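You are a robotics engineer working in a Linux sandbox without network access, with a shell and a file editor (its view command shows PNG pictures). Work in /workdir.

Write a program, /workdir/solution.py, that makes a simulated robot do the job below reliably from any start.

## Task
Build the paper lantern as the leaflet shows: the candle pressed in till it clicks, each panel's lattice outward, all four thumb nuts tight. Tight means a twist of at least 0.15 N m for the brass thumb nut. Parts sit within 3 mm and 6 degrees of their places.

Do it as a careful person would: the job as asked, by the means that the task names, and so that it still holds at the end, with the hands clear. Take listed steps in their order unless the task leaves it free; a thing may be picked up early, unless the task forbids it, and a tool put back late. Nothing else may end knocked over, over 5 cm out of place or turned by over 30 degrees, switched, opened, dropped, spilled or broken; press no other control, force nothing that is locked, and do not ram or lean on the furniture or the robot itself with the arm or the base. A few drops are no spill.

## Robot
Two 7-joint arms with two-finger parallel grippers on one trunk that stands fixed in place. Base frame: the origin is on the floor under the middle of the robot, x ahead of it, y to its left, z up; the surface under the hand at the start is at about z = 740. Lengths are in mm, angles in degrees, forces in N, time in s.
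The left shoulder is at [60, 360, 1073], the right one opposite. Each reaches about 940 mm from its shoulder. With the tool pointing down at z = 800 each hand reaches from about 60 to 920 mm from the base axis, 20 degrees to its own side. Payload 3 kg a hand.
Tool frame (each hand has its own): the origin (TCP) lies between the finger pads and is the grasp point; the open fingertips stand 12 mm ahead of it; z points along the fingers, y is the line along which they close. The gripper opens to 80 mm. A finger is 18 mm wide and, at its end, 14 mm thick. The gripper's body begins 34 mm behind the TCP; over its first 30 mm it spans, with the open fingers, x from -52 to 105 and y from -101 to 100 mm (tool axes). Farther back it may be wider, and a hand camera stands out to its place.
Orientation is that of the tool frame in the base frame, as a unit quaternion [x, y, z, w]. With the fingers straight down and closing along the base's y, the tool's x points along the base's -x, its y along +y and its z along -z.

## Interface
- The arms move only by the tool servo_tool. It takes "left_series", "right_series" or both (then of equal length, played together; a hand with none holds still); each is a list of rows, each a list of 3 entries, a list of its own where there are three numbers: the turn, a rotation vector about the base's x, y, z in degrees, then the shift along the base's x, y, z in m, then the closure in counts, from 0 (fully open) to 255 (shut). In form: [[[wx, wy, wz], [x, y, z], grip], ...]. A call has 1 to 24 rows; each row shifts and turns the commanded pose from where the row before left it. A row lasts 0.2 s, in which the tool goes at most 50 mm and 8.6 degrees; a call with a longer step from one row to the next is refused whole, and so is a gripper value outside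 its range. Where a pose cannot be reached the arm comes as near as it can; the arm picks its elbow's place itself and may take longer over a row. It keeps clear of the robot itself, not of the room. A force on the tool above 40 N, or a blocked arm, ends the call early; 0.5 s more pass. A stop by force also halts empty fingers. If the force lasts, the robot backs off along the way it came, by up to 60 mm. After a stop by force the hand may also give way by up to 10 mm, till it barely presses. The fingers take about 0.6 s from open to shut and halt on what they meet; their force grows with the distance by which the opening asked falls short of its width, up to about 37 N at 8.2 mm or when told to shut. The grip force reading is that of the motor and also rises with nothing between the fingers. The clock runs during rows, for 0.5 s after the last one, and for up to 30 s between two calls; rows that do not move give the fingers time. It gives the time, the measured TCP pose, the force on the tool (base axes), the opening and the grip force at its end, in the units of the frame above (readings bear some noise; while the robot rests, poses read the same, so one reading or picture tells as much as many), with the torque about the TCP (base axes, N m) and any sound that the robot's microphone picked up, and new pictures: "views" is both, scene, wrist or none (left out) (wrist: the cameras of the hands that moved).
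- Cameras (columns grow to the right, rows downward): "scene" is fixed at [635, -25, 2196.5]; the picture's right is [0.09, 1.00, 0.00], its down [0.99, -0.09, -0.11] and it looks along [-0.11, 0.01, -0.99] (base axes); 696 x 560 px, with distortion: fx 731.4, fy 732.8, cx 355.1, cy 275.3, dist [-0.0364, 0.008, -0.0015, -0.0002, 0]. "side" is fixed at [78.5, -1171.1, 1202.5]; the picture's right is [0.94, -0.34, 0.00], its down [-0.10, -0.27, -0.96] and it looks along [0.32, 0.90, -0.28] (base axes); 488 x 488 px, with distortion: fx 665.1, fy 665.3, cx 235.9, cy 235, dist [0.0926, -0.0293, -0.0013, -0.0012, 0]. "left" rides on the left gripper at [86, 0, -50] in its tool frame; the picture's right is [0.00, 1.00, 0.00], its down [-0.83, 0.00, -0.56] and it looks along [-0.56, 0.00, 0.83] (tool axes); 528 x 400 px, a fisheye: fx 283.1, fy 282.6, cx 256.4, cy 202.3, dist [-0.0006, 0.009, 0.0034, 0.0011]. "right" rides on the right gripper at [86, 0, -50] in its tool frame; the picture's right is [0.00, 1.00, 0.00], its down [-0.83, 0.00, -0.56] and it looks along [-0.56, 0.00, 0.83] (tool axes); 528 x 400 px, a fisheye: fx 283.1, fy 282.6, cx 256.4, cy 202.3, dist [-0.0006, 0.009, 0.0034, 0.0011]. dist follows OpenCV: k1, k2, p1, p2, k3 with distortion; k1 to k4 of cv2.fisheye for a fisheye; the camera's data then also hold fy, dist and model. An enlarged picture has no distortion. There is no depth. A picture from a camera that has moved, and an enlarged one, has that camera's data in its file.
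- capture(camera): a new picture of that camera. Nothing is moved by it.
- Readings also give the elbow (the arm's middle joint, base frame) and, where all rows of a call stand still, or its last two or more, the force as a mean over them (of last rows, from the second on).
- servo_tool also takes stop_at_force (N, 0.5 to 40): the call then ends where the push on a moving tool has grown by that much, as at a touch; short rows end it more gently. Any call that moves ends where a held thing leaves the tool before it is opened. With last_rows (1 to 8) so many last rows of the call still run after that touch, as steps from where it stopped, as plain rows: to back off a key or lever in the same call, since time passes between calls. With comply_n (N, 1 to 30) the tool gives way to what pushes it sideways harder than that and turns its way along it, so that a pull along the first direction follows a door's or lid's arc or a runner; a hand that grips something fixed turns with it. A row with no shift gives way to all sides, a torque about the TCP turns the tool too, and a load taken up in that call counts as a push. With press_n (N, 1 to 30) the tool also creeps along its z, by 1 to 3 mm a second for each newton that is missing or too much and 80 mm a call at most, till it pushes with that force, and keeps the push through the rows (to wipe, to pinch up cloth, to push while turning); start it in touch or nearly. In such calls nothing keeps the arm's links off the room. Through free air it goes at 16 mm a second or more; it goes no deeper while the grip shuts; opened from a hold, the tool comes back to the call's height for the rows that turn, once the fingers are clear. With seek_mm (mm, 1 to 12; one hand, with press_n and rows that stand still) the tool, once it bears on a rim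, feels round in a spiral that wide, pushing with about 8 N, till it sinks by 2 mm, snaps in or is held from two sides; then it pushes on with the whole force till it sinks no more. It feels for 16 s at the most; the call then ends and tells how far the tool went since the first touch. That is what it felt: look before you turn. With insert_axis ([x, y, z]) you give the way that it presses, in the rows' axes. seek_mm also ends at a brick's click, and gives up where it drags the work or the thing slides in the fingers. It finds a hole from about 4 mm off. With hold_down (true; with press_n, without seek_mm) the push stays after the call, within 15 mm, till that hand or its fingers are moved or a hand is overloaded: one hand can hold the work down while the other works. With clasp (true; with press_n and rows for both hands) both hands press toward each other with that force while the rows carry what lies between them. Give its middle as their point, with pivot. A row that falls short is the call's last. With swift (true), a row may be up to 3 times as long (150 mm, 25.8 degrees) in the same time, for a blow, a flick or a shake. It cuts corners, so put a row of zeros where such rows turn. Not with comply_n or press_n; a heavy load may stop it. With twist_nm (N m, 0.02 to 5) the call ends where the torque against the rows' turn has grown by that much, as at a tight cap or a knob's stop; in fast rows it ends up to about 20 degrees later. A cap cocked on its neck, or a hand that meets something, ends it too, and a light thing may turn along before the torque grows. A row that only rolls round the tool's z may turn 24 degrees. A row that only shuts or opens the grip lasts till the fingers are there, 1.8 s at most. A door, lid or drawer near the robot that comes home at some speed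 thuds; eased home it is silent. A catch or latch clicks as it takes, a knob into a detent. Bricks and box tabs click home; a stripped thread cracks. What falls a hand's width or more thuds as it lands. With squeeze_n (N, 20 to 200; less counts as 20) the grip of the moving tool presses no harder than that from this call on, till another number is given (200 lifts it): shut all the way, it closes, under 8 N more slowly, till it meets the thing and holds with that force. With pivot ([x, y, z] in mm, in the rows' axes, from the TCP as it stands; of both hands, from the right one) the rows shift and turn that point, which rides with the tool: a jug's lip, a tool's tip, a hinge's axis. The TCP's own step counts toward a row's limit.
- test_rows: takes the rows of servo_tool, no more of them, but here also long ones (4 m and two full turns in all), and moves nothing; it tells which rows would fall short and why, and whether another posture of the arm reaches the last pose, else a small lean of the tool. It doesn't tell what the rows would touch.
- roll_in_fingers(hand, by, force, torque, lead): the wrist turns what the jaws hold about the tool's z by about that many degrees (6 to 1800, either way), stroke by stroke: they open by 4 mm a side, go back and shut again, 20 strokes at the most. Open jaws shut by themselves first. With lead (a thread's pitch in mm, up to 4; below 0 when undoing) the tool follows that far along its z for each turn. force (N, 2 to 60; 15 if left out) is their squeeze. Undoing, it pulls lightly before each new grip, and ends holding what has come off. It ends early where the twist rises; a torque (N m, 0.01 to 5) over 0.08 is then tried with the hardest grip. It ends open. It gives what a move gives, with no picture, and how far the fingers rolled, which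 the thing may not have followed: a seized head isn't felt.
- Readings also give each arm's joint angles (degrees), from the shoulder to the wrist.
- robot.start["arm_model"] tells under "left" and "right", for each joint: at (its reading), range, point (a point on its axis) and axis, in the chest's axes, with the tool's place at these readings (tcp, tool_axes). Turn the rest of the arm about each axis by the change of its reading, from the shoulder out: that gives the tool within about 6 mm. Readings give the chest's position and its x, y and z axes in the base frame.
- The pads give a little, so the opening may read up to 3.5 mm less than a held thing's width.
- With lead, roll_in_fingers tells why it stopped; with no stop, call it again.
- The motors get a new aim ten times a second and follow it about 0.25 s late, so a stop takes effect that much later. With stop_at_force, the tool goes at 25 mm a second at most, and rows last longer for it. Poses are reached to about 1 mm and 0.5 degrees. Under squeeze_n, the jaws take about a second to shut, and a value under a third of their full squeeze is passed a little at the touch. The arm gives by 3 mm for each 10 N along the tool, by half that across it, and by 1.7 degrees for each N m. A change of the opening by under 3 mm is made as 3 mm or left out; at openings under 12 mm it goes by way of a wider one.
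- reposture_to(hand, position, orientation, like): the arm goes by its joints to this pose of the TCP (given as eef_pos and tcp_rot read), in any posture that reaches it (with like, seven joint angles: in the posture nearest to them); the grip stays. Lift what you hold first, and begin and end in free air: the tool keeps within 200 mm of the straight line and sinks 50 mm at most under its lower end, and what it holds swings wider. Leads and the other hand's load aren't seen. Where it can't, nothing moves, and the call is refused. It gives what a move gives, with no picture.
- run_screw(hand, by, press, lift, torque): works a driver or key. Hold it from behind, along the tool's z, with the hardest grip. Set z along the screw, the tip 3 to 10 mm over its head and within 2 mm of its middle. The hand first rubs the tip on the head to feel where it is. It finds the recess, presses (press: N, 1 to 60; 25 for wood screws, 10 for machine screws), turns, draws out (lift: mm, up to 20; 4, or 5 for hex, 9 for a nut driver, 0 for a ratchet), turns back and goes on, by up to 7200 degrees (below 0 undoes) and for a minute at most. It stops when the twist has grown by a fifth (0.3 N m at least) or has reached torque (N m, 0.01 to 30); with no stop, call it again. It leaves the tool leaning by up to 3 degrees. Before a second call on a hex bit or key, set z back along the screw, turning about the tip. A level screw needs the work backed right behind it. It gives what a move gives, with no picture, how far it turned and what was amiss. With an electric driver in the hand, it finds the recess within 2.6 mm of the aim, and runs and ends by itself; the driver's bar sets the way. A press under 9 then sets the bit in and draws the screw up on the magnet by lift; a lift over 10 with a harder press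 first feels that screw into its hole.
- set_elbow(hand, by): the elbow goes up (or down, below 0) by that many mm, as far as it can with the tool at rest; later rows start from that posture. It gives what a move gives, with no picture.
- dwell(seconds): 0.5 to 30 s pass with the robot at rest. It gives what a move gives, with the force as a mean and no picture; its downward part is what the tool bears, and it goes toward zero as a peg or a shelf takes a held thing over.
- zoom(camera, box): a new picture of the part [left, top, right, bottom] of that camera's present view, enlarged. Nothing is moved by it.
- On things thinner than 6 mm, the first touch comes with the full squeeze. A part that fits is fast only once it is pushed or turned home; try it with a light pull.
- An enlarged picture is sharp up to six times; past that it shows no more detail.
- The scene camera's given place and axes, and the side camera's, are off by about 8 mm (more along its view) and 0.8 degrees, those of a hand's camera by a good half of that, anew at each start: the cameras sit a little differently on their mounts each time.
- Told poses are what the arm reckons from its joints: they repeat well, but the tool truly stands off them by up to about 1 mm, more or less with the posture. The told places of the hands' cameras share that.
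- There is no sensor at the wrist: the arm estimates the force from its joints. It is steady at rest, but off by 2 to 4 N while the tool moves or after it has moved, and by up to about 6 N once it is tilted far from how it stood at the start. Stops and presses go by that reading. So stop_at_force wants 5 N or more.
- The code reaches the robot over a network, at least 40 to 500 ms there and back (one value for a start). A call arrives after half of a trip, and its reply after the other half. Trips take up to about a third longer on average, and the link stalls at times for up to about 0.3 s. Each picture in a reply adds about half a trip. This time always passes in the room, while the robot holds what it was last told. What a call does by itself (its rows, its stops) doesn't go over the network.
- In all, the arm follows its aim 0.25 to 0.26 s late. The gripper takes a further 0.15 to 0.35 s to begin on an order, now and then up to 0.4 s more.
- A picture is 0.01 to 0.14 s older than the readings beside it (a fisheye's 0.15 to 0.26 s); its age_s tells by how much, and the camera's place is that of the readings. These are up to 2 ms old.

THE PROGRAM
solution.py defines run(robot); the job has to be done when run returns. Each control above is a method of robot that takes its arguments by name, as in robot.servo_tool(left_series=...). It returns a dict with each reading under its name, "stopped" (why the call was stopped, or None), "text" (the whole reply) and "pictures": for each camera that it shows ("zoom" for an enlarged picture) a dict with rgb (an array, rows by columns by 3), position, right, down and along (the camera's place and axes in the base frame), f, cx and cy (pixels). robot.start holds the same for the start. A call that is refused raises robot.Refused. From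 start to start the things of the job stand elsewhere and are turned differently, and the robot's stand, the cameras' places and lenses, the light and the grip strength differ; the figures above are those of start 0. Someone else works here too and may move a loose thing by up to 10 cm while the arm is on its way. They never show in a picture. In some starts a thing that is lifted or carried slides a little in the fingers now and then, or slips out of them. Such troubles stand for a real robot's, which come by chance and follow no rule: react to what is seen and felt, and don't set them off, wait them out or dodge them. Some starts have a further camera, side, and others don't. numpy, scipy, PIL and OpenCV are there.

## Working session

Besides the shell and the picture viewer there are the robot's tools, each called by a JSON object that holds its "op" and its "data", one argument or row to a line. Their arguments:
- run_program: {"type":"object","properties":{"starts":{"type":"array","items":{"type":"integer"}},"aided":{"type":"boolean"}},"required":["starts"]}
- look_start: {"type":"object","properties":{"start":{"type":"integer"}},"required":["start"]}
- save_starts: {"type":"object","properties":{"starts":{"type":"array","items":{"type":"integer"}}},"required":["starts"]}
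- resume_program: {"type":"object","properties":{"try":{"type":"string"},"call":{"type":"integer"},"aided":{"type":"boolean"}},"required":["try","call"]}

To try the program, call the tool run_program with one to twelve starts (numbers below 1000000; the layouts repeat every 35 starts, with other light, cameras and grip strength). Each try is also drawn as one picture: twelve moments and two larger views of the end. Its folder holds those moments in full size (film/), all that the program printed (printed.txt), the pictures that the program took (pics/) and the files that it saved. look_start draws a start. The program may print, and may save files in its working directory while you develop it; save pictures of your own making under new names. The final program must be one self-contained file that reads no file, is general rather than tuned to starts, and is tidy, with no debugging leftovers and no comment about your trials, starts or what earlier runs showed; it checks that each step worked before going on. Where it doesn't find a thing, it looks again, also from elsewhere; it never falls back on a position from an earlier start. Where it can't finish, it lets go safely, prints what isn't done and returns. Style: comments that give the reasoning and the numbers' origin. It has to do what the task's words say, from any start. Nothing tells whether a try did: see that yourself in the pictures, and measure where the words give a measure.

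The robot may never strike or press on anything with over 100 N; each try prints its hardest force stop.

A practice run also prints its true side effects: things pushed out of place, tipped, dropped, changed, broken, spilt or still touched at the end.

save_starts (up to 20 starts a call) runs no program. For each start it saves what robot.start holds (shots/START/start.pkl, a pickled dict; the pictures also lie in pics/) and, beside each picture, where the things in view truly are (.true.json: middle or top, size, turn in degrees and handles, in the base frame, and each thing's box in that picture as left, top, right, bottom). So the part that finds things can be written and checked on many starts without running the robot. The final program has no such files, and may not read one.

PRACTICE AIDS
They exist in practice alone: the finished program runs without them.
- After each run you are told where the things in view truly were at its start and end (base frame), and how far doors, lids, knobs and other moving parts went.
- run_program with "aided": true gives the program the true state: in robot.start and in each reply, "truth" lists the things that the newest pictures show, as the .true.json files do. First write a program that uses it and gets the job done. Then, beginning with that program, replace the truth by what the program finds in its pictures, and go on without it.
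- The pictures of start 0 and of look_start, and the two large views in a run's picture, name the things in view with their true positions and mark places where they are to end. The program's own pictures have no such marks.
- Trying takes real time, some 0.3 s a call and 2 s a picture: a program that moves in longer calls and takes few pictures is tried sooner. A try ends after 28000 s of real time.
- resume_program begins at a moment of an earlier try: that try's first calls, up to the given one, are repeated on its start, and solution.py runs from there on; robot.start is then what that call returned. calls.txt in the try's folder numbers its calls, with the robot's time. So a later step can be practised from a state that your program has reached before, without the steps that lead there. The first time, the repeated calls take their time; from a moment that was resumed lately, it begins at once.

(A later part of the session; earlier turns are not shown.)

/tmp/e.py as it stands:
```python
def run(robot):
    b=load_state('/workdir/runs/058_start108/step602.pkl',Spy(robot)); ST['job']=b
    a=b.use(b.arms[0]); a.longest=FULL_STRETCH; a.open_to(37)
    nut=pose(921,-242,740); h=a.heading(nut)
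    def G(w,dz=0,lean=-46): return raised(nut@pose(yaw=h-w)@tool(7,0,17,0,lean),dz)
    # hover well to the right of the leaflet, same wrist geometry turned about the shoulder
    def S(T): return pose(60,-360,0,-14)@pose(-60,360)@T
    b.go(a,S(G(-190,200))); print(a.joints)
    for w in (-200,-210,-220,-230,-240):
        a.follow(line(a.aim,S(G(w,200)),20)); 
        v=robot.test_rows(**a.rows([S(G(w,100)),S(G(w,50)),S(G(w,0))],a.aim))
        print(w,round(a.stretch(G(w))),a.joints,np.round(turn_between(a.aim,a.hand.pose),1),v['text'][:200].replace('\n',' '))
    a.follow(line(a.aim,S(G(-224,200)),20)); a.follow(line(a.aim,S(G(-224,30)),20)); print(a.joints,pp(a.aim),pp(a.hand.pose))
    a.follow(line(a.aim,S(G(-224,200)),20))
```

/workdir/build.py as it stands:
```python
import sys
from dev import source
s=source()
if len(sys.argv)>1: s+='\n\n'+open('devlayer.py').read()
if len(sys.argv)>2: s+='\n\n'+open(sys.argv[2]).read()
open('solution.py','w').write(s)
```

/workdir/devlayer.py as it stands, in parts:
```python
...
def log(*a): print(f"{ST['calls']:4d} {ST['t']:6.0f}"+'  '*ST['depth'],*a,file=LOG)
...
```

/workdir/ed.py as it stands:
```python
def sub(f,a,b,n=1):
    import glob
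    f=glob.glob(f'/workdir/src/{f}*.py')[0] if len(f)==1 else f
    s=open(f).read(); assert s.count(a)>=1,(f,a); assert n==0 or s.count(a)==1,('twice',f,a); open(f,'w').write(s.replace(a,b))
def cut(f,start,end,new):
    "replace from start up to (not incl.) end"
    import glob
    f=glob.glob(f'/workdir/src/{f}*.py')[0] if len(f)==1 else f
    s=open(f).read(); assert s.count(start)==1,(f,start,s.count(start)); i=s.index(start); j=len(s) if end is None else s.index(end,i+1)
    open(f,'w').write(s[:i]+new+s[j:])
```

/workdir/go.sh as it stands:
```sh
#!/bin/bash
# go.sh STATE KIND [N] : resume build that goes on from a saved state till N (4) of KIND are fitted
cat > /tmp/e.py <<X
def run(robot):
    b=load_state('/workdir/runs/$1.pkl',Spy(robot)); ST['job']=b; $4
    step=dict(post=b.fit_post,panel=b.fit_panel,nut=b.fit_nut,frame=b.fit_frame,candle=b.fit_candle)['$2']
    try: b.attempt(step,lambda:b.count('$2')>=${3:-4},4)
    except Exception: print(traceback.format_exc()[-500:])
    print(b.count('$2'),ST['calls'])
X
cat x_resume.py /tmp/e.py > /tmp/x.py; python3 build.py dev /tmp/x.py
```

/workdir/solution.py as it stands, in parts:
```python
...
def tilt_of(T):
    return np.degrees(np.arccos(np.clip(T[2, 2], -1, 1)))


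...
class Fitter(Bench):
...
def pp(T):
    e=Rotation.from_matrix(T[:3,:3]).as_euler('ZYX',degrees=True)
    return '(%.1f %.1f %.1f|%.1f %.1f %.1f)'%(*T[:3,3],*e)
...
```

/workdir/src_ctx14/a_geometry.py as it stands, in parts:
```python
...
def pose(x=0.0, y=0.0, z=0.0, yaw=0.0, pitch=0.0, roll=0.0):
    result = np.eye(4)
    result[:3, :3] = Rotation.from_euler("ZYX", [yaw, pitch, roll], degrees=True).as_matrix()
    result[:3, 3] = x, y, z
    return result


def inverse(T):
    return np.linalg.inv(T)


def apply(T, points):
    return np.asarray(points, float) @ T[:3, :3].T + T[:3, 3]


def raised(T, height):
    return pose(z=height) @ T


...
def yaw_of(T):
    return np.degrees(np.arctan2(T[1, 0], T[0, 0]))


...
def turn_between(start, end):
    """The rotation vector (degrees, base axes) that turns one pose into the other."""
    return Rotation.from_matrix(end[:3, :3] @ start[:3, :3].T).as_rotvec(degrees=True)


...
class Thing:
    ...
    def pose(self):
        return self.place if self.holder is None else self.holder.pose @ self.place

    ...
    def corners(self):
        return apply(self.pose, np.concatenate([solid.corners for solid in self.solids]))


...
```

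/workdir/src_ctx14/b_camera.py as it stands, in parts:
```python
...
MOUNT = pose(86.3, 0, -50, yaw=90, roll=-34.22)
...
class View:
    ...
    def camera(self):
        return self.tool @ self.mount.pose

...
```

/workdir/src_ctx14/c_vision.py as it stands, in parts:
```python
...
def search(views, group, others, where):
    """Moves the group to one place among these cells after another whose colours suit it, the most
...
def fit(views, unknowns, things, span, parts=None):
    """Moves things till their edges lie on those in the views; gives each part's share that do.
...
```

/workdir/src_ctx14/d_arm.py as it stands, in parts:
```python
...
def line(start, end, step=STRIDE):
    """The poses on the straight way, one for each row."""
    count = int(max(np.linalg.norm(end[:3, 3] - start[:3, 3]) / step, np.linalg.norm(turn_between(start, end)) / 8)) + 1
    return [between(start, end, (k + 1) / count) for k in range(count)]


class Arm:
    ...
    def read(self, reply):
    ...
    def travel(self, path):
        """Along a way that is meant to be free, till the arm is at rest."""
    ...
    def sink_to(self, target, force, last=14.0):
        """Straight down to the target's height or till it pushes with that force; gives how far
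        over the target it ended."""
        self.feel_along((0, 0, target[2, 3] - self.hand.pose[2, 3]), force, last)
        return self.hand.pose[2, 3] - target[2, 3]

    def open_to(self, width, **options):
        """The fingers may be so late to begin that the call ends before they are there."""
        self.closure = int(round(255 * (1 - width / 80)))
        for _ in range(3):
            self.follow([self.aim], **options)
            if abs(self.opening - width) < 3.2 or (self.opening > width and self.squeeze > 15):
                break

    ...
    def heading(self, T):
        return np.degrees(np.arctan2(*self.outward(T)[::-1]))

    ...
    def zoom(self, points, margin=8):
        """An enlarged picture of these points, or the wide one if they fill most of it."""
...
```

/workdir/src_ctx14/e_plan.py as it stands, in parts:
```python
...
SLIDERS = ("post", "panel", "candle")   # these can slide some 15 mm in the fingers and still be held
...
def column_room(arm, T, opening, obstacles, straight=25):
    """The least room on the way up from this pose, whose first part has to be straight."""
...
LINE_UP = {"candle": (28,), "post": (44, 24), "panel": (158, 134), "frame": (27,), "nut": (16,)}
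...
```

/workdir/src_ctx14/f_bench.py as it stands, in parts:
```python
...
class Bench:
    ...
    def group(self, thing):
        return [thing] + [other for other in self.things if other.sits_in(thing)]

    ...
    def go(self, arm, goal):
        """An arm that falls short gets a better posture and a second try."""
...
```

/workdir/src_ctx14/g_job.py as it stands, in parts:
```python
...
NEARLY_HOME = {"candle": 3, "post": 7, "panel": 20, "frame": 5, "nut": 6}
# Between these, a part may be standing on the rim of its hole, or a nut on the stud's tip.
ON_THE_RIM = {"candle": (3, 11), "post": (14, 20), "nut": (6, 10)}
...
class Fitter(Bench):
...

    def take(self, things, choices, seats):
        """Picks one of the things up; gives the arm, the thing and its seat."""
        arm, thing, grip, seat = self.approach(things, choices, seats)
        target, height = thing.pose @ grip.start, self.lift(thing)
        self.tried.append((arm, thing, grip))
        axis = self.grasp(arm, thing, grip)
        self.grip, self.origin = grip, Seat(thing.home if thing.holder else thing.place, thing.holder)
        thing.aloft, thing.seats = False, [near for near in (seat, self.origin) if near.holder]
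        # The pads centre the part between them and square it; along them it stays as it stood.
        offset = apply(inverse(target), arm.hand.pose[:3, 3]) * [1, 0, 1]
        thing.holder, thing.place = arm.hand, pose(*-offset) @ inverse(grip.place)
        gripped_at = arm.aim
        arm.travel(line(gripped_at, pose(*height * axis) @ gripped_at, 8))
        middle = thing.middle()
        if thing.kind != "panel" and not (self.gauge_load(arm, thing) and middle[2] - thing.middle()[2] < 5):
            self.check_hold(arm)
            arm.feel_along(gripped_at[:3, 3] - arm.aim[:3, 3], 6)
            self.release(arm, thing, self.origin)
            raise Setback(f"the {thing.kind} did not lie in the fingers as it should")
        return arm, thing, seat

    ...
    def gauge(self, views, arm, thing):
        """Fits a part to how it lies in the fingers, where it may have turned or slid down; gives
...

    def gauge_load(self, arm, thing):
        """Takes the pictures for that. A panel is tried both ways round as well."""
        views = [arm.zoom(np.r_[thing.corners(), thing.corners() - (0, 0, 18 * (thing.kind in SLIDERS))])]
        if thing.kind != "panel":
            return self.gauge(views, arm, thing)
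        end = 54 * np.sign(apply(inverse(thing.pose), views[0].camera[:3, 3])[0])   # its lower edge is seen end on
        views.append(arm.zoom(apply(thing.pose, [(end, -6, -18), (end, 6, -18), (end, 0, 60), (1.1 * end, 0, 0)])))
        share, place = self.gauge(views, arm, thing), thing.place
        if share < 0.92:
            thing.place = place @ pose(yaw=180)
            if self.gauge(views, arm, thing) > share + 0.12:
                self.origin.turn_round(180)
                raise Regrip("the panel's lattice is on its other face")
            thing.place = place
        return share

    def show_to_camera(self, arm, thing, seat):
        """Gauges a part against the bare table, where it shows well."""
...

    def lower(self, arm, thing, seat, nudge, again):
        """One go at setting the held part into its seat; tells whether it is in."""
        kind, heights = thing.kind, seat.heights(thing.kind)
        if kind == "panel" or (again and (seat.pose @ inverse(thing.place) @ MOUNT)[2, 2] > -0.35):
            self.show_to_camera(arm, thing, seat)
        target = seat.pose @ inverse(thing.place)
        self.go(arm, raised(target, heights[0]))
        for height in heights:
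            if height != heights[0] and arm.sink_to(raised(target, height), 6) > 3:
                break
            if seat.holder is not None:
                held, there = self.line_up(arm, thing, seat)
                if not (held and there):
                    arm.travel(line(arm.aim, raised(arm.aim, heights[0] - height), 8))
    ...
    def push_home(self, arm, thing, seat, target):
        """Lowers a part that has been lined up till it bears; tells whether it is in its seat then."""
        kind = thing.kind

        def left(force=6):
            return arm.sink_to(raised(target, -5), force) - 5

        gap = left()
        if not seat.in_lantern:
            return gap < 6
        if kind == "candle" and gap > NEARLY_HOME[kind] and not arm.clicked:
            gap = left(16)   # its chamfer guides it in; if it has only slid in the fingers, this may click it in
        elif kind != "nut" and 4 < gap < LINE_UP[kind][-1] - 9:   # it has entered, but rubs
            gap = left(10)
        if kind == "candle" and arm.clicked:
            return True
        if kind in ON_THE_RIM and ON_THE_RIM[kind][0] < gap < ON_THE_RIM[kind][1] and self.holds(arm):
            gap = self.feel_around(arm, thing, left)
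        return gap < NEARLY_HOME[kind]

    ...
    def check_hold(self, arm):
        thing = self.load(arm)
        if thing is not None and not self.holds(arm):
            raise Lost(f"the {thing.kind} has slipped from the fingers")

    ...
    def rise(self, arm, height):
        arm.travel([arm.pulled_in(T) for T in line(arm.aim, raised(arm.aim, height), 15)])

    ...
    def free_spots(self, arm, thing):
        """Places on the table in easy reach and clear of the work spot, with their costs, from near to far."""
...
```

```bash
cd /workdir && cat src/i_lantern.py
```

```text
# ---------------------------------------------------------------------------------------------
# The leaflet's steps
# ---------------------------------------------------------------------------------------------

CANDLE_SEAT = 32.5   # the cup's floor, over the table
FRAME_SEAT = BASE_TOP + POST_LENGTH
NUT_SEAT = FRAME_SEAT + FRAME_THICKNESS
TIGHT = 0.15         # N m, as the task asks
ROLLED_TIGHT = 0.25  # where rolling is to stop


class Detour(Exception):
    """A part has been moved or turned to where it can be taken; the step begins anew."""


class Lantern(Scooper):
    def __init__(self, robot):
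        super().__init__(robot)
        self.fitted = []

    def loose(self, kind):
        return [thing for thing in self.of_kind(kind) if thing not in self.fitted]

    def fit_part(self, things, places):
        """Takes one of these parts to a vacant place; gives the arm, which still holds it, the part and its seat."""
        kind = things[0].kind
        try:
            arm, thing, seat = self.take(things, GRIPS[kind], self.vacant(kind, places, self.base))
        except NoWay:
            self.rearrange(things)
            raise Detour from None
        self.put(arm, thing, seat)
        return arm, thing, seat

    def rearrange(self, things):
        """Brings one of these parts a step nearer to where and how it can be taken for fitting."""
        kind = things[0].kind
        upright = [thing for thing in things if tilt_of(thing.pose) < 45]
        if (self.count("post") and distance(self.base.pose, self.work_spot) > 40
                and all(thing.holder or distance(thing.pose, self.work_spot) > 190 for thing in things)):
            self.drag(self.base, (self.work_spot - self.base.pose)[:3, 3])
        elif kind in ("post", "panel"):
            for thing in things:   # how they lean is measured anew on the next approach
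                thing.settle()
            raise NoWay(f"no grip takes the {kind} to its place")
        else:
            try:
                if kind == "nut" and not upright:
                    self.tip_up(things[0])
                else:
                    self.move_aside(upright or things[:1])
            except NoWay:
                self.draw_lantern_off((upright or things)[0])

    def finish(self, arm, thing, seat):
        """Lets go. A picture, from here or else from another side, then has to show the part in its
        seat, well within the task's 3 mm and 6 degrees. A nut goes where its stud leans."""
        self.release(arm, thing, seat)
        for turn in (None, -60, 40):
            if turn == 40:   # the lantern may have been shifted
                self.find_again(arm, self.base)
            if turn is not None:
                self.go(arm, arm.lookout(thing.middle(), turn, 1020, 120))
            if (self.inspect(arm, thing) and distance(thing.pose, seat.pose) < (5 if thing.kind == "nut" else 2.5)
                    and np.linalg.norm(turn_between(thing.pose, seat.pose)) < 5):
                self.fitted.append(thing)
                return
        self.miss(thing)
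        raise Setback(f"the {thing.kind} is not seen in its place")

    def clear_work_spot(self, kinds, radius):
        """Moves such parts away that lie this near to it; gives one that can't be moved, if any."""
        for thing in self.things:
            if thing.kind in kinds and distance(thing.pose, self.work_spot) < radius + 20 * (thing.kind == "candle"):
                try:
                    self.move_aside([thing])
                except NoWay:
                    return thing
        return None

    def place_base(self):
        """The base is carried to where there is room to build on it."""
        stuck = []
        while not stuck or stuck[-1] is not None:
            self.work_spot = self.choose_work_spot(stuck)
            stuck.append(self.clear_work_spot(("nut", "candle"), 125))
            if stuck[-1] in stuck[:-1]:
                raise Setback("there is no room for the lantern")
        arm, *_ = self.carry([self.base], GRIPS["base"], lambda arm, thing: [Seat(self.work_spot)])
        if not self.inspect(arm, self.base):
            self.find_again(arm, self.base)
        for arm in sorted(self.arms, key=lambda other: other is not arm):
            self.calibrate(self.use(arm))
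        self.fitted.append(self.base)
        self.clear_work_spot(("nut",), 175)   # beside the finished lantern the hand would have no room

    def fit_candle(self):
        candle, = self.of_kind("candle")
        if tilt_of(candle.pose) > 45:
            arm = self.use(self.nearest_arm(candle.pose))
            # From right over its middle both ends are in sight, if the hand leans back; far away,
            # the camera gets there with the hand turned round.
            turns = (0, -90, 80) if distance(candle.pose, pose(*arm.shoulder)) < 700 else (-180, -140, -195)
            turn = self.look_over(arm, candle, wick_turn, [(turn, 975, 0, -15) for turn in turns])
            candle.pose = candle.pose @ pose(z=CANDLE_LENGTH / 2, roll=turn) @ pose(z=-CANDLE_LENGTH / 2)
        if candle.holder is None:
            arm, _, seat = self.fit_part([candle], [pose(z=CANDLE_SEAT, yaw=yaw) for yaw in ALL_ROUND])
            self.release(arm, candle, seat)
        self.press_candle(self.use(self.nearest_arm(candle.pose)), candle)

    def press_candle(self, arm, candle):
        """With the fingertips, which stay apart for the wick, harder each time till it clicks."""
        arm.open_to(10)
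        self.go(arm, arm.lookout(candle.middle(), 0, TABLE + CANDLE_SEAT + CANDLE_LENGTH + 50))
        if not self.inspect(arm, candle):
            self.miss(candle)
            raise Setback("the candle is not seen in its cup")
        if not any(other.clicked for other in self.arms):
            top = apply(candle.pose, (0, 0, CANDLE_LENGTH))
            touch = tool(*top[:2], top[2] + 12, tool_yaw(arm.aim))
            arm.steer_to(raised(touch, 10), tolerance=1)
            for force, slow in ((18, 30), (26, 30), (34, 30), (34, 0)):
                if not arm.clicked:
                    arm.sink_to(raised(touch, -16), force, slow)
            self.rise(arm, 50)
            if not arm.clicked:
                raise Setback("the candle did not click")
        candle.settle()
        self.fitted.append(candle)

    def stand_post_up(self, post):
        """Into any hole and any way round, from where it is then taken like the others."""
        stand, = self.of_kind("post stand")
        holes = self.vacant("post", [place @ pose(yaw=90 * k) for place in POST_HOLES for k in range(4)], stand)
        sockets = self.vacant("post", [pose(PITCH * i, PITCH * j, BASE_TOP, 90 * k) for i, j in CORNERS for k in range(4)], self.base)
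        try:
            self.carry([post], UPRIGHTING, lambda *args: holes(*args) + sockets(*args))
        except NoWay:
            self.move_aside([post], UPRIGHTING)

    def standing(self, kind, stand_up):
        """The posts or panels that stand ready. One that has fallen is stood up first, as it may lie
        in the way. If it can't be got at, the others go before it, which may make room."""
        ready = [thing for thing in self.loose(kind) if thing.holder]
        for thing in self.loose(kind):
            if thing not in ready:
                try:
                    stand_up(thing)
                except NoWay:
                    if ready and not thing.aloft:
                        continue
                    self.draw_lantern_off(thing)
                raise Detour
        return ready

    def fit_post(self):
        places = [pose(PITCH * i, PITCH * j, BASE_TOP, np.degrees(np.arctan2(-j, -i)) - 45) for i, j in CORNERS]
        self.finish(*self.fit_part(self.standing("post", self.stand_post_up), places))

    def sort_out_panels(self):
        """Sees which face of each panel bears the lattice, from before the stand."""
        stand, *panels = self.group(self.of_kind("panel stand")[0])
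        arm = self.use(self.nearest_arm(stand.pose))
        self.go(arm, arm.lookout(stand.middle(), 0, 1050, 240))
        view = arm.zoom(np.concatenate([thing.corners() for thing in panels or [stand]]))
        seen = self.measure([view], stand)
        # A view is judged with the poses that were measured in it.
        turns = [lattice_turn([view], panel, self.things) if seen else None for panel in panels]
        for panel, turn in zip(panels, turns):
            if turn is None:
                turn = self.look_over(arm, panel, lattice_turn, [(turn, 1020, 200) for turn in (-50, 50, -100)])
            panel.turn_round(turn)
        self.panels_sorted = True

    def fit_panel(self):
        panels = self.standing("panel", self.stand_panel_up)
        if not self.panels_sorted:
            self.sort_out_panels()
        self.finish(*self.fit_part(panels, [pose(yaw=90 * k) @ pose(0, -PITCH, BASE_TOP) for k in range(4)]))

    def fit_frame(self):
        self.finish(*self.fit_part(self.loose("frame"), [pose(z=FRAME_SEAT, yaw=90 * k) for k in range(4)]))

    def fit_nut(self):
        """A nut that has caught its thread is never lifted again: it would pull the post out."""
        if not self.loose("nut"):
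            self.overview = self.look_around()
            self.add(Thing("nut", pose(z=TABLE)))
        nut = next((nut for nut in self.loose("nut") if nut.holder is self.base), None)
        if nut is None:
            places = [pose(PITCH * i, PITCH * j, NUT_SEAT, yaw) for i, j in CORNERS for yaw in (0, 120, 240)]
            arm, nut, seat = self.fit_part(self.loose("nut"), places)
            nut.sit(seat)
        else:
            arm, seat = self.use(self.nearest_arm(nut.pose)), Seat(nut.home, self.base)
            over = tool(*nut.pose[:2, 3], TABLE + NUT_SEAT + 40, arm.heading(nut.pose))
            arm.open_to(40)
            self.go(arm, over)
            arm.sink_to(raised(over, -20), 6)
        self.tighten(arm, nut)
        self.finish(arm, nut, seat)

    def tighten(self, arm, nut):
        """The nut stands five turns over the frame, and the fingers slip a little as they roll it.
        Rolling doesn't feel a nut that is tight already, so the twist is measured whenever it may be."""
        for turns in range(2, 16, 2):
            stopped = arm.roll(720, ROLLED_TIGHT)
            if "nothing" in stopped:
                self.miss(nut)
                raise Lost("the nut has left its stud")
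            self.centre_on(arm, nut, max(6.5 - turns, 0))
            if (stopped or turns >= 6) and self.bears_twist(arm, nut):
                return
        raise Setback("the nut doesn't get tight")

    def centre_on(self, arm, nut, height):
        """The hand drifts as it rolls, may shift the lantern, and may end half a turn round. This
        brings it back over the nut, which should be about that high over the frame, down to where
        the nut will end, and to where the last joint has room for a stroke."""
        frame, = self.of_kind("frame")
        nut.place = raised(pose(*nut.place[:2, 3], NUT_SEAT), height)
        start = self.base.place, nut.place
        unknowns = [(self.base, (1.5, 1.5, 0, 0, 0, 0.3)), (nut, (1, 1, 2, 0, 0, 0))]
        if fit([arm.zoom(nut.corners(), 30)], unknowns, self.things, 5, [nut, frame])[0] < SEEN:
            self.base.place, nut.place = start
        target = tool(*nut.pose[:2, 3], TABLE + NUT_SEAT + 16, arm.heading(nut.pose) + 40 - 45 * arm.side)
        arm.open_to(self.grip.opening)
        arm.travel(arm.across(arm.aim, target, np.zeros(2)))
        arm.steer_to(target, tolerance=0.6)

    def bears_twist(self, arm, nut):
        """Turns the nut on with the hardest grip, under which the pads slip at about 0.3 N m. The
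        joints' own friction is taken out by the same turn in the air. A loose nut reads 0.05 N m
        or less; in between, it is tried again."""
        for count in range(4):
            if count:
                self.centre_on(arm, nut, 0)
            in_air = arm.twist_in_steps(7)
            arm.open_to(0, squeeze_n=200)
            twist = arm.twist_in_steps(11) - in_air
            arm.open_to(self.grip.opening)
            if not 0.06 < twist < TIGHT:
                break
        return twist >= TIGHT

    def build(self):
        self.attempt(self.survey, lambda: self.surveyed, 3)
        self.attempt(self.make_way, lambda: self.way_made, 4)
        for kind, count, step in (("base", 1, self.place_base), ("candle", 1, self.fit_candle),
                                  ("post", 4, self.fit_post), ("panel", 4, self.fit_panel),
                                  ("frame", 1, self.fit_frame), ("nut", 4, self.fit_nut)):
            self.attempt(step, lambda: self.count(kind) == count, 3 * count + 6)

    def count(self, kind):
        return sum(thing.kind == kind for thing in self.fitted)

    def attempt(self, step, done, tries):
        while not done():
            if tries <= 0:
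                raise GiveUp("a step failed again and again")
            try:
                self.free_hands()
                step()
            except Detour:
                tries -= 0.25
            except (Setback, self.robot.Refused) as setback:
                print("Setback:", setback)
                tries -= 1

    def free_hands(self):
        """After a setback: finds what has been dropped, puts back what is held, and rises clear."""
        for arm in self.arms:
            thing = self.load(arm)
            if thing is not None and not self.holds(arm):
                self.miss(thing)
                arm.open_to(self.grip.opening)
            elif thing is not None:
                self.rise_clear(arm)
                self.put(arm, thing, self.origin)
                self.release(arm, thing, self.origin)
            elif arm.closure == 255:
                arm.open_to(min(arm.opening + 14, 80))
            self.rise_clear(arm)
            if arm.wound_up():
                self.park(arm)
        for thing in self.missing():
            if not self.look_for(thing):
                raise GiveUp(f"the {thing.kind} that has fallen is not to be seen")

    def let_go(self, arm):
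        """What is still held is lowered onto a free patch of the table and left there."""
        thing = self.load(arm)
        if thing is not None and self.holds(arm):
            self.rise_clear(arm)
            edge, low, tall = self.clearance(thing)
            reach = np.linalg.norm(GRID - arm.shoulder[:2], axis=-1)
            merit = np.min([edge, low, tall - 40, reach - 300, 750 - reach], 0)
            self.go(arm, pose(*GRID[np.unravel_index(merit.argmax(), merit.shape)] - thing.middle()[:2]) @ arm.aim)
            arm.sink_to(raised(arm.aim, TABLE - 5 - thing.corners()[:, 2].min()), 6)
            arm.open_to(self.grip.opening)
        if thing is not None:
            thing.hand_to(None)

    def leave(self):
        for arm in self.arms:
            try:
                self.let_go(arm)
                self.rise_clear(arm)
                self.park(arm)
            except (Setback, self.robot.Refused) as setback:
                print("Setback:", setback)

    def report(self):
        missing = [f"{count - self.count(kind)} of {count} {name}" for kind, count, name in
                   (("candle", 1, "candle"), ("post", 4, "posts"), ("panel", 4, "panels"), ("frame", 1, "top frame"),
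                    ("nut", 4, "thumb nuts")) if self.count(kind) < count]
        print("Not done, left to fit: " + ", ".join(missing) if missing else "The lantern is built.")


def run(robot):
    lantern = Lantern(robot)
    try:
        lantern.build()
    except (GiveUp, Setback, robot.Refused) as reason:
        print("Giving up:", reason)
    lantern.leave()
    lantern.report()
```

```bash
cd /workdir && cat > t_pan.py <<'E'
import re,glob,sys
for run in sorted(glob.glob('runs/05[68]_*')+glob.glob('runs/06[2-9]_*')+glob.glob('runs/07*')):
    L=open(run+'/log.txt').read().split('\n'); out=[]; cur=None
    for l in L:
        if '> put' in l and 'panel(' in l: cur=[]; out.append(cur)
        elif '> put' in l: cur=None
        if cur is None: continue
        m=re.search(r'gauge_load \w+ panel\(.*\|\S+ (\S+) (\S+)\) => (\S+)',l)
        if m: cur.append(m.group(1))
        m=re.search(r'sink_to .* => (\S+)',l)
        if m: last=m.group(1)
        if 'lower => False' in l: cur.append('x%d'%float(last))
        if 'lower => True' in l: cur.append('ok')
    print(run[5:],' | '.join(' '.join(c) for c in out)[:230])
E
python3 t_pan.py
```

```text
056_start86 x134 ok | ok | ok | ok
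056_start87 ok | ok | ok | ok
056_start88 ok | ok | ok | ok
056_start89 ok | ok | ok | ok
056_start90 ok | ok | ok | ok
056_start91 ok | ok | ok | ok
056_start92 ok | ok | ok | ok
056_start93 ok | ok | ok | ok
056_start94 ok | ok | ok | ok
056_start95 
056_start96 ok | ok | ok | ok
056_start97 ok | ok | ok | ok
058_start100 ok | ok | ok | x18 x16 x17 x121 ok
058_start101 ok | ok | ok | ok
058_start102 ok | ok | ok | ok
058_start103 ok | ok | ok | ok
058_start104 ok | x133 x132 x132 ok | ok |  | x18 x1 x19 x19 ok | ok
058_start105 ok | ok | ok | ok
058_start106 ok | ok | ok | ok
058_start107 ok | ok | ok | ok
058_start108 ok | ok | x134 ok | ok
058_start109 ok | ok | ok | ok
058_start98 ok | ok | ok | ok
058_start99 ok | ok | ok | ok
062_start110 ok | ok | x137 ok | x123 x123 x122 ok
062_start111 ok | ok | ok | x135 x94 x138 x131 x131 x132 ok | x133 x133 x137 x135 x136 x0 ok | ok
062_start112 ok | ok | ok | ok
062_start113 ok | ok | ok | ok
062_start114 ok | ok | ok | ok
062_start115 ok | ok | ok | ok
062_start116 ok | ok | x134 ok | ok
062_start117 x10 x130 x130 x126 x10 x127 x16 x14 x15 x22 x15 x15
062_start118 ok | ok | ok | ok
062_start119 ok | ok | ok | ok
062_start120 ok | ok | ok | ok
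062_start121 ok | ok | ok | ok
```

```bash
cd /workdir && grep -n "^def fit" -A75 src/c_vision.py src/b_camera.py | cut -d- -f3- | head -95; grep -n "def zoom" -A22 src/d_arm.py | cut -d- -f2-; grep -n "def open_to" -A16 src/d_arm.py | cut -d- -f2-;  grep -n "def sink_to" -A14 src/d_arm.py | cut -d- -f2-
```

```text
src/c_vision.py:211:def fit(views, unknowns, things, span, parts=None):
    """Moves things till their edges lie on those in the views; gives each part's share that do.

    unknowns: for each thing to move, how far it may be off along and about the axes of its own
    frame, or of a pose given as a third entry. things: all that may hide them or lie behind them.
    parts: the things whose edges count, if not the unknowns.
    """
    parts = parts or [unknown[0] for unknown in unknowns]
    things = list({id(thing): thing for thing in [*parts, *things]}.values())
    owner = np.concatenate([np.full(len(part.edge_points), k) for k, part in enumerate(parts)])
    movers = [(thing, thing.place, inverse(thing.pose) @ about[0] if about else np.eye(4))
              for thing, _, *about in unknowns]
    freedom = np.concatenate([unknown[1] for unknown in unknowns]).astype(float)
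    basis = np.diag(freedom)[freedom > 0]
    change = np.zeros(len(basis))

    def move(amounts):
        for (thing, start, about), (x, y, z, roll, pitch, yaw) in zip(movers, (amounts @ basis).reshape(-1, 6)):
            thing.place = start @ about @ pose(x, y, z, yaw, pitch, roll) @ inverse(about)
        return np.concatenate([apply(part.pose, part.edge_points) for part in parts])

    def misses(amounts):
        points = move(amounts)
        return np.concatenate([((view.project(points[index]) - target) * normal).sum(1) / scale
                               for view, (index, normal, scale, target, _) in seen])

    for span in np.geomspace(span, 0.5, max(2, int(np.log2(span) + 3))):
        points = move(change)
        tangents = np.concatenate([part.edge_tangents @ part.pose[:3, :3].T for part in parts])
        seen = [(view, find_edges(view, points, tangents, things, span)) for view in views]
        seen = [(view, edges) for view, edges in seen if edges is not None]
        if not seen:
            return np.zeros(len(parts))
        index, scale, weight = (np.concatenate([edges[k] for _, edges in seen]) for k in (0, 2, 4))
        noise = np.hypot(0.1, 0.4 / scale)
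        for _ in range(4):
            miss = misses(change)
            slope = np.stack([(misses(change + 0.01 * e) - miss) / 0.01 for e in np.eye(len(basis))], 1)
            trust = weight / noise ** 2 / (1 + (miss / np.hypot(1.5 * noise, span / 4)) ** 2) ** 2
            # Neighbouring samples err alike, so a part's count as no more than 40 for each view.
            trust *= np.minimum(1, 40 * len(seen) / np.bincount(owner[index])[owner[index]])
            change -= np.linalg.solve(slope.T @ (trust[:, None] * slope) + np.eye(len(basis)),
                                      slope.T @ (trust * miss) + change)
    agree = (weight > 0) & (np.abs(misses(change)) < 0.3 + 2.5 * noise)
    return np.bincount(owner[index], agree, len(parts)) / np.maximum(np.bincount(owner[index], None, len(parts)), 8)


# ---------------------------------------------------------------------------------------------
# Which way round a part is
# ---------------------------------------------------------------------------------------------


def brightness(view, points, things):
    """The picture's log brightness at these points, nan where something hides them."""
    pixels = view.project(points)
    hidden = view.cast(points, things)[1] < np.linalg.norm(points - view.camera[:3, 3], axis=1) - 0.5
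    return np.where(view.shows(pixels) & ~hidden, np.log(view.colours(pixels[None])[0].mean(1) + 4), np.nan)


def contrast(view, frame, marks, flank, things):
    """How much brighter (or darker, below 0) these marks are than both of what lies flank mm to
    either side of them, along the frame's y; for the marks that the view shows."""
    left, middle, right = (brightness(view, apply(frame, np.add(marks, [0, side * flank, 0])), things)
                           for side in (-1, 0, 1))
    contrasts = middle - np.clip(middle, np.minimum(left, right), np.maximum(left, right))
    return contrasts[np.isfinite(contrasts)]


def groove_turn(views, post, things):
    """The turn that brings the model's grooves onto the post's, or None if the views don't tell.
    A groove shows as a dark strip in a face and as a dark notch in the top; plain wood varies by
    a few percent. Of two opposite faces just one has a groove."""
    notch = [(x, y, POST_LENGTH) for x in (6.5, 7.5, 8.5) for y in (-1, 0, 1)]
    strip = [(10, y, z) for z in range(30, 125, 10) for y in (-1, 1)]
    evidence = np.zeros(4)
    for side in range(4):
249:    def zoom(self, points, margin=8):
        """An enlarged picture of these points, or the wide one if they fill most of it."""
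        lens = self.lens
        pixels = lens.project(apply(inverse(self.hand.pose @ self.mount.pose), points))
        pixels = np.clip(pixels, 0, lens.size)
        half = np.maximum(np.ptp(pixels, axis=0) / 2 + margin, 36)
        if (half > 0.42 * lens.size).any():
            return self.look()
        middle = np.clip((pixels.min(0) + pixels.max(0)) / 2, half, lens.size - half)
        part = [int(v) for v in (*(middle - half), *(middle + half))]
        return self.view(self.robot.zoom(camera=self.name, box=part)["pictures"]["zoom"])
119:    def open_to(self, width, **options):
        """The fingers may be so late to begin that the call ends before they are there."""
        self.closure = int(round(255 * (1 - width / 80)))
        for _ in range(3):
            self.follow([self.aim], **options)
            if abs(self.opening - width) < 3.2 or (self.opening > width and self.squeeze > 15):
                break

    def roll(self, by, torque):
        """Turns a nut down its thread of 1 mm; gives why that ended early, if it did. The fingers end open."""
        self.read(self.robot.roll_in_fingers(hand=self.name, by=by, force=15, torque=torque, lead=1.0))
        self.aim, self.closure = self.hand.pose, int(255 * (1 - self.opening / 80))
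        return self.reply["stopped"] or ""

    def flipped(self):
        """With the tool along the forearm the wrist can turn over; rows then run it into its ends."""
        return abs(self.joints[4]) > 100
113:    def sink_to(self, target, force, last=14.0):
        """Straight down to the target's height or till it pushes with that force; gives how far
        over the target it ended."""
        self.feel_along((0, 0, target[2, 3] - self.hand.pose[2, 3]), force, last)
        return self.hand.pose[2, 3] - target[2, 3]

    def open_to(self, width, **options):
        """The fingers may be so late to begin that the call ends before they are there."""
        self.closure = int(round(255 * (1 - width / 80)))
        for _ in range(3):
            self.follow([self.aim], **options)
            if abs(self.opening - width) < 3.2 or (self.opening > width and self.squeeze > 15):
                break

    def roll(self, by, torque):
```

```bash
cd /workdir && sed -i 's/gauge_load \\w+ panel/gauge_load\\s+\\w+ panel/' t_pan.py && python3 t_pan.py | grep x; python3 t_pan.py | grep -v x | head -8; grep -n "\"panel\"" src/a_geometry.py | head; grep -n "edge_points" src/a_geometry.py | head
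```

```text
056_start86 -0.6 x134 -2.0 ok | -0.1 ok | -0.0 ok | 0.2 ok
058_start100 0.1 ok | -0.4 ok | 0.4 ok | 4.8 x18 -0.6 x16 -1.6 x17 -0.9 x121 -13.4 ok
058_start104 0.4 ok | 0.9 x133 -3.5 x132 -1.2 x132 -1.8 ok | 0.0 ok |  | 0.1 x18 0.5 x1 0.3 x19 -0.1 x19 -0.0 ok | -0.1 ok
058_start108 -0.1 ok | -0.6 ok | 0.4 x134 -1.3 ok | 0.2 ok
062_start110 -0.0 ok | 0.1 ok | -0.1 x137 -4.9 ok | -0.2 x123 0.6 x123 3.5 x122 6.3 ok
062_start111 0.4 ok | -0.3 ok | 0.2 ok | 3.0 x135 -1.5 x94 -25.1 x138 1.5 x131 0.8 x131 -0.1 x132 0.3 ok | 0.5 x133 4.6 x133 7.0 x137 3.7 x135 0.6 x136 0.4 x0 -0.9 ok | -0.5 ok
062_start116 -0.5 ok | 0.6 ok | -0.3 x134 0.8 ok | 0.3 ok
062_start117 -7.4 x10 -0.8 x130 -0.3 x130 -0.5 x126 -6.8 x10 -0.5 x127 -3.8 x16 0.3 x14 -3.6 x15 0.0 x22 0.4 x15 -0.2 x15
056_start87 0.6 ok | 0.5 ok | 0.2 ok | 0.2 ok
056_start88 0.6 ok | 0.0 ok | 0.3 ok | 0.1 ok
056_start89 0.0 ok | 0.7 ok | 0.6 ok | -0.3 ok
056_start90 0.4 ok | 0.0 ok | 0.7 ok | -0.8 ok
056_start91 0.2 ok | 0.3 ok | -0.0 ok | 0.4 ok
056_start92 -0.2 ok | -0.2 ok | -0.3 ok | 0.5 ok
056_start93 0.8 ok | 0.4 ok | -0.0 ok | 0.2 ok
056_start94 -0.1 ok | 0.2 ok | 0.0 ok | 0.2 ok
152:    "panel": [box(DARK, 109, (-2.25, 1.25), (0, PANEL_HEIGHT)), box(WHITE, 109, (1.25, 2.25), (0, PANEL_HEIGHT))],
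108:        self.edge_points = np.concatenate(points) if points else np.empty((0, 3))
111:        rim = self.edge_points[self.edge_points[:, 2] == top][::4]
112:        self.surface = np.concatenate([self.edge_points[::2], self.corners]
172:        self.edge_points = np.concatenate([np.empty((0, 3))] + [solid.edge_points for solid in self.solids])
```

```bash
cd /workdir && python3 - <<'E'
from ed import *
cut('g','    def gauge_load(self, arm, thing):','        share, place = self.gauge(views, arm, thing), thing.place','''    def views_of_load(self, arm, thing):
        views = [arm.zoom(np.r_[thing.corners(), thing.corners() - (0, 0, 18 * (thing.kind in SLIDERS))])]
        if thing.kind == "panel":   # its lower edge is seen end on
            end = 54 * np.sign(apply(inverse(thing.pose), views[0].camera[:3, 3])[0])
            views.append(arm.zoom(apply(thing.pose, [(end, -6, -18), (end, 6, -18), (end, 0, 45), (1.25 * end, 0, 0)])))
        return views

    def gauge_load(self, arm, thing):
        """Gauges a part from where the hand is. A panel is tried both ways round as well."""
        views = self.views_of_load(arm, thing)
        if thing.kind != "panel":
            return self.gauge(views, arm, thing)
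''')
sub('g','''    def lower(self, arm, thing, seat, nudge, again):
        """One go at setting the held part into its seat; tells whether it is in."""
        kind, heights = thing.kind, seat.heights(thing.kind)
        if kind == "panel" or (again and (seat.pose @ inverse(thing.place) @ MOUNT)[2, 2] > -0.35):
            self.show_to_camera(arm, thing, seat)
''','''    def square_up(self, arm, panel):
        """Seen edge on, a panel that has turned in the fingers looks much like one that has slid.
        It is stood on the table between loose fingers and taken anew. That leaves one unknown:
        where it is along its length."""
        grip, obstacles = self.grip, self.obstacles(panel)
        yaw = yaw_of(panel.pose) - arm.heading(panel.pose)
        for spot, _ in islice(self.free_spots(arm, panel), 12):
            upright = spot @ pose(yaw=yaw + arm.heading(spot))
            landing, square = upright @ inverse(panel.place), upright @ grip.place
            if min(column_room(arm, T, grip.opening, obstacles) for T in (landing, square)) > 10:
                break
        else:
            return
        self.go(arm, raised(landing, 25))
        arm.sink_to(raised(landing, -12), 5)
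        self.check_hold(arm)
        arm.open_to(grip.opening)
        arm.travel(line(arm.aim, square, 8))
        arm.open_to(0)
        panel.place = inverse(arm.hand.pose) @ pose(*(arm.hand.pose - square)[:2, 3]) @ upright
        self.rise(arm, 25)
        self.check_hold(arm)
        fit(self.views_of_load(arm, panel), [(panel, (8, 0.7, 0.3, 0.4, 0.2, 0.1))], self.things, 12)

    def has_shifted(self, panel):
        """In the fingers, by more than its gauging errs."""
        shift = panel.place @ self.grip.place
        return abs(turn_between(shift, np.eye(4))[1]) > 1.5 or abs((self.grip.place @ shift)[2, 3] - self.grip.place[2, 3]) > 2.5

    def lower(self, arm, thing, seat, nudge, again):
        """One go at setting the held part into its seat; tells whether it is in."""
        kind, heights = thing.kind, seat.heights(thing.kind)
        if kind == "panel" or (again and (seat.pose @ inverse(thing.place) @ MOUNT)[2, 2] > -0.35):
            self.show_to_camera(arm, thing, seat)
        if kind == "panel" and self.has_shifted(thing):
            self.square_up(arm, thing)
            self.show_to_camera(arm, thing, seat)
''')
sub('g','''        elif kind != "nut" and 4 < gap < LINE_UP[kind][-1] - 9:   # it has entered, but rubs''','''        elif 4 < gap < ENTERED.get(kind, 0):   # but it rubs''')
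sub('g','''# Between these, a part may be''','''# With less than this left to go, it has entered: one that stands on top gives by up to 8 mm.
ENTERED = {"post": 15, "panel": 118, "frame": 18}
# Between these, a part may be''')
E
cat ed.py; grep -n "def turn_between" -A6 src/a_geometry.py; grep -n "def gauge_load" -A16 src/g_job.py; grep -n "def go" -A32 src/f_bench.py | cut -d- -f2-; grep -n "self.grip\b" src/h_flat.py
```

```text
def sub(f,a,b,n=1):
    import glob
    f=glob.glob(f'/workdir/src/{f}*.py')[0] if len(f)==1 else f
    s=open(f).read(); assert s.count(a)>=1,(f,a); assert n==0 or s.count(a)==1,('twice',f,a); open(f,'w').write(s.replace(a,b))
def cut(f,start,end,new):
    "replace from start up to (not incl.) end"
    import glob
    f=glob.glob(f'/workdir/src/{f}*.py')[0] if len(f)==1 else f
    s=open(f).read(); assert s.count(start)==1,(f,start,s.count(start)); i=s.index(start); j=len(s) if end is None else s.index(end,i+1)
    open(f,'w').write(s[:i]+new+s[j:])
55:def turn_between(start, end):
56-    """The rotation vector (degrees, base axes) that turns one pose into the other."""
57-    return Rotation.from_matrix(end[:3, :3] @ start[:3, :3].T).as_rotvec(degrees=True)
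58-
59-
60-def distance(a, b):
61-    """Between two poses, as seen from above."""
257:    def gauge_load(self, arm, thing):
258-        """Gauges a part from where the hand is. A panel is tried both ways round as well."""
259-        views = self.views_of_load(arm, thing)
260-        if thing.kind != "panel":
261-            return self.gauge(views, arm, thing)
262-        share, place = self.gauge(views, arm, thing), thing.place
263-        if share < 0.92:
264-            thing.place = place @ pose(yaw=180)
265-            if self.gauge(views, arm, thing) > share + 0.12:
266-                self.origin.turn_round(180)
267-                raise Regrip("the panel's lattice is on its other face")
268-            thing.place = place
269-        return share
270-
271-    def show_to_camera(self, arm, thing, seat):
272-        """Gauges a part against the bare table, where it shows well."""
273-        over, obstacles = raised(seat.pose @ inverse(thing.place), 190), self.obstacles(thing)
53:    def go(self, arm, goal):
        """An arm that falls short gets a better posture and a second try."""
        if not (arm.stuck or arm.flipped()):
            try:
                return self.go_by_rows(arm, goal)
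            except Setback:
                if not arm.stuck:
                    raise
        self.unwind(arm)
        return self.go_by_rows(arm, goal)

64:    def go_by_rows(self, arm, goal):
        if np.linalg.norm(goal[:3, 3] - arm.aim[:3, 3]) < 6 and np.linalg.norm(turn_between(goal, arm.aim)) < 4:
            return
        load = self.load(arm)
        grip = None if load is None else inverse(load.place)
        opening = max(arm.opening, 80 * (1 - arm.closure / 255))
        way = route(arm, arm.aim, goal, opening, self.obstacles(arm.hand), load, grip)
        if way is None:
            raise Setback(f"the {arm.name} arm has no clear way")
        arm.travel(way)

    def unwind(self, arm):
        """By its joints to its parking place. It begins high up, as the tool may sink by 50 mm and
        stray by 200."""
        hang = 50 + (35 if self.load(arm) is None else 130)
        lowest = CLEAR_HEIGHT + hang
        if arm.aim[2, 3] < lowest:
            arm.follow([arm.pulled_in(T) for T in line(arm.aim, raised(arm.aim, lowest + 40 - arm.aim[2, 3]), 20)])
            arm.aim = arm.hand.pose
        obstacles = self.obstacles(arm.hand)
        near = cdist(obstacles[:, :2], np.linspace(arm.aim[:2, 3], arm.parking[:2, 3], 10)).min(1) < 310
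        if arm.aim[2, 3] < min(obstacles[near, 2].max(initial=TABLE) + hang, lowest):
            raise Setback(f"the {arm.name} arm can't rise")
        arm.reposture(raised(arm.parking, max(lowest - arm.parking[2, 3], 0)))

    def park(self, arm):
        self.go(arm, arm.parking)
        if arm.wound_up():
            self.unwind(arm)

    def use(self, arm):
        for other in self.arms:
            if other is not arm:
187:        self.grip, self.origin, panel.seats = grip, seat, [seat]
```

```bash
cd /workdir && python3 - <<'E'
from ed import *
sub('g','''        shift = panel.place @ self.grip.place
        return abs(turn_between(shift, np.eye(4))[1]) > 1.5 or abs((self.grip.place @ shift)[2, 3] - self.grip.place[2, 3]) > 2.5
''','''        planned, gauged = self.grip.place, inverse(panel.place)
        return abs(turn_between(planned, gauged)[1]) > 1.5 or abs(gauged[2, 3] - planned[2, 3]) > 2.5
''')
sub('g','''        panel.place = inverse(arm.hand.pose) @ pose(*(arm.hand.pose - square)[:2, 3]) @ upright
''','''        self.take_hold(arm, panel, square)
''')
sub('g','''        # The pads centre the part between them and square it; along them it stays as it stood.
        offset = apply(inverse(target), arm.hand.pose[:3, 3]) * [1, 0, 1]
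        thing.holder, thing.place = arm.hand, pose(*-offset) @ inverse(grip.place)
''','''        self.take_hold(arm, thing, target)
''')
sub('g','''    def take(self, things, choices, seats):''','''    def take_hold(self, arm, thing, target):
        """The pads centre a part between them and square it; along them it stays as it stood."""
        offset = apply(inverse(target), arm.hand.pose[:3, 3]) * [1, 0, 1]
        thing.holder, thing.place = arm.hand, pose(*-offset) @ inverse(self.grip.place)

    def take(self, things, choices, seats):''')
E
sed -n 140,192p src/h_flat.py; python3 - <<'E'
import json,glob
f=sorted(glob.glob('/workdir/shots/0/pics/*scene.true.json')+glob.glob('/workdir/shots/0/*scene*.true.json'))[0]; print(open(f).read()[:600])
E
```

```text
    def skim(self, arm, way, gap):
        """Feels for the table, then goes the way with the fingertips that far over it; tells whether
        it came to its end."""
        self.use(arm).open_to(SHOVE_OPENING)
        self.go(arm, arm.pulled_in(raised(way[0], 45)))
        arm.steer_to(raised(way[0], 14), tolerance=0.7)
        rise = max(arm.sink_to(raised(way[0], -4), 6) - 4 + gap, -2.5)
        if rise > 3:
            return False
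        way = [arm.aim] + [raised(T, rise) for T in way]
        return not arm.follow([T for a, b in zip(way, way[1:]) for T in line(a, b, 5)], stop_at_force=25)

    def stand_panel_up(self, panel):
        """Into a slot of its stand, or one shove nearer to that."""
        stand, = self.of_kind("panel stand")
        self.panels_sorted = False
        slots = self.vacant("panel", [place @ pose(yaw=yaw) for place in PANEL_SLOTS for yaw in (0, 180)], stand)
        if tilt_of(panel.pose) > 90:   # it is the same either end up
            panel.place = panel.place @ pose(z=PANEL_HEIGHT, pitch=180)
        if tilt_of(panel.pose) < 55:
            with suppress(NoWay):
                self.carry([panel], GRIPS["panel"], slots)
                return
        obstacles = self.obstacles(panel)
        holds = {(arm, grip): seat for arm in self.arms for grip in SCOOP_GRIPS for seat in slots(arm, panel)
                 if column_room(arm, seat.pose @ grip.place, grip.opening, obstacles) > 0}
        backing = self.surfaces(self.backings())
        can_scoop = partial(self.scoop_for, panel, backing=backing[backing[:, 2] < TABLE + 4], holds=holds, obstacles=obstacles)
        scoop = None if panel.aloft or tilt_of(panel.pose) < 55 else can_scoop(patch_of(panel))
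        if scoop:
            self.scoop_up(panel, *scoop, holds[scoop[:2]])
            return
        arm, way, end = self.first_shove(panel, can_scoop, obstacles)
        self.miss(panel)
        panel.place = pose(*end[:2, 3])
        self.skim(arm, way, 1.2)
        arm.travel(line(arm.aim, pose(*-4 * unit(way[-1][:3, 3] - way[-2][:3, 3])) @ arm.aim))

    def scoop_up(self, panel, arm, grip, way, seat):
        self.tried.append((arm, panel, grip))
        self.miss(panel)
        if self.skim(arm, way, -0.6):
            arm.open_to(0, squeeze_n=200)
        if not 2.5 < arm.opening < grip.width + 3.5:
            arm.open_to(SHOVE_OPENING)
            raise Setback("the fallen panel did not come up")
        panel.holder, panel.place, panel.aloft = arm.hand, inverse(grip.place), False
        self.grip, self.origin, panel.seats = grip, seat, [seat]
        backing = min(self.backings(), key=lambda thing: cdist([panel.pose[:3, 3]], apply(thing.pose, thing.edge_points)).min())
        arm.travel(line(arm.aim, arm.aim @ pose(z=-25), 8))
        self.find_again(arm, backing)
        self.put(arm, panel, seat)
        self.release(arm, panel, seat)
{"time_s": 0.0, "things": [{"name": "lantern base", "centre": [503.0, -68.0, 760.0], "size": [150.0, 150.0, 41.0], "yaw": 88.0, "tilt": 0, "foot_top_z": [740.0, 781.0], "box": [281, 251, 362, 332]}, {"name": "lantern post", "centre": [644.0, -164.0, 835.0], "size": [20.0, 20.0, 170.0], "yaw": 16.0, "tilt": 0, "foot_top_z": [750.0, 920.0], "box": [265, 361, 285, 376]}, {"name": "paper panel", "centre": [642.0, 225.0, 812.0], "size": [109.0, 4.0, 129.0], "yaw": -100.0, "tilt": 2, "foot_top_z": [748.0, 877.0], "box": [449, 342, 514, 353]}, {"name": "lantern post", "centre": [660.0, -221.0, 835.0]
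```

```bash
cd /workdir && cat > /tmp/hook.py <<'E'
def tr(b,arm,thing,tag):
    T=b.robot._r.capture(camera=arm.name)['truth']
    if isinstance(T,dict): T=sum(T.values(),[])
    m=apply(thing.pose,(0,0,64.5)); P=min([t for t in T if 'paper' in t['name']],key=lambda t:np.linalg.norm(np.array(t['centre'])-m))
    d=thing.pose[:3,:3].T@(np.array(P['centre'])-m); c=thing.corners()[:,2]
    log('TRUTH',tag,'d',d,'tilt true',P['tilt'],'est %.1f'%tilt_of(thing.pose),'foot',P['foot_top_z'],'est %.1f %.1f'%(c.min(),c.max()),'hand',pp(inverse(thing.place)))
def posts(b):
    T=b.robot._r.capture(camera='scene')['truth']
    if isinstance(T,dict): T=sum(T.values(),[])
    log('TRUTH posts',[(t['centre'],t['tilt']) for t in T if t['name']=='lantern post' or t['name']=='lantern base'])
_stc=Fitter.show_to_camera
def stc(s,arm,thing,seat): _stc(s,arm,thing,seat); tr(s,arm,thing,'shown')
Fitter.show_to_camera=stc
_sq=Fitter.square_up
def sq(s,arm,p): log('> square_up'); posts(s); _sq(s,arm,p); tr(s,arm,p,'squared')
Fitter.square_up=sq
NUDGES=[(3,0)]+NUDGES
E
./go.sh 062_start117/step250 panel 4 && cat x_resume.py /tmp/hook.py /tmp/e.py > /tmp/x.py && python3 build.py dev /tmp/x.py && python3 -c "import ast;ast.parse(open('solution.py').read())"
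```

```text
(no output)
```

{"op": "resume_program", "data": {
  "try": "062_start117",
  "call": 250,
  "aided": true
}}

```text
start 117: the program ran to its end; ended at 871 s after 215 calls; force stops 0; side effects: none; picture: runs/063_start117/film.png
truly, at the start (base frame, mm): lantern base middle [672.0, -76.0, 760.0], turned -93.0 degrees; lantern post middle [724.0, -249.0, 835.0], turned -3.0 degrees; paper panel middle [554.0, 132.0, 812.0], turned -109.0 degrees; lantern post middle [722.0, -309.0, 835.0], turned -93.0 degrees; paper panel middle [596.0, 117.0, 812.0], turned -109.0 degrees; lantern post middle [782.0, -311.0, 835.0], turned 87.0 degrees; paper panel middle [629.0, 106.0, 812.0], turned -109.0 degrees; lantern post middle [784.0, -252.0, 835.0], turned 177.0 degrees; paper panel middle [671.0, 91.0, 812.0], turned -109.0 degrees; lantern top frame middle [550.0, 327.0, 747.0], turned 36.0 degrees; candle middle [714.0, -381.0, 758.0], turned 174.0 degrees; brass thumb nut middle [638.0, -382.0, 748.0], turned -136.0 degrees; brass thumb nut middle [682.0, -444.0, 748.0], turned 80.0 degrees; brass thumb nut middle [594.0, -221.0, 748.0], turned -92.0 degrees; brass thumb nut middle [544.0, -268.0, 748.0], turned 6.0 degrees; panel stand middle [612.0, 111.0, 753.0], turned -109.0 degrees
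truly, at the end (base frame, mm): lantern base middle [451.0, -99.0, 760.0], turned -50.0 degrees; lantern post middle [444.0, -184.0, 837.0], turned 40.0 degrees; paper panel middle [411.0, -54.0, 834.0], turned -140.0 degrees; lantern post middle [366.0, -93.0, 837.0], turned -50.0 degrees; paper panel middle [496.0, -61.0, 834.0], turned 131.0 degrees; lantern post middle [536.0, -106.0, 837.0], turned 130.0 degrees; paper panel middle [489.0, -145.0, 834.0], turned 40.0 degrees; lantern post middle [457.0, -15.0, 837.0], turned -140.0 degrees; paper panel middle [405.0, -139.0, 834.0], turned -50.0 degrees; lantern top frame middle [550.0, 327.0, 747.0], turned 36.0 degrees; candle middle [451.0, -99.0, 800.0], turned -49.0 degrees; brass thumb nut middle [638.0, -382.0, 748.0], turned -136.0 degrees; brass thumb nut middle [682.0, -444.0, 748.0], turned 80.0 degrees; brass thumb nut middle [594.0, -221.0, 748.0], turned -92.0 degrees; brass thumb nut middle [544.0, -268.0, 748.0], turned 6.0 degrees; panel stand middle [612.0, 111.0, 753.0], turned -109.0 degrees
4 198
```

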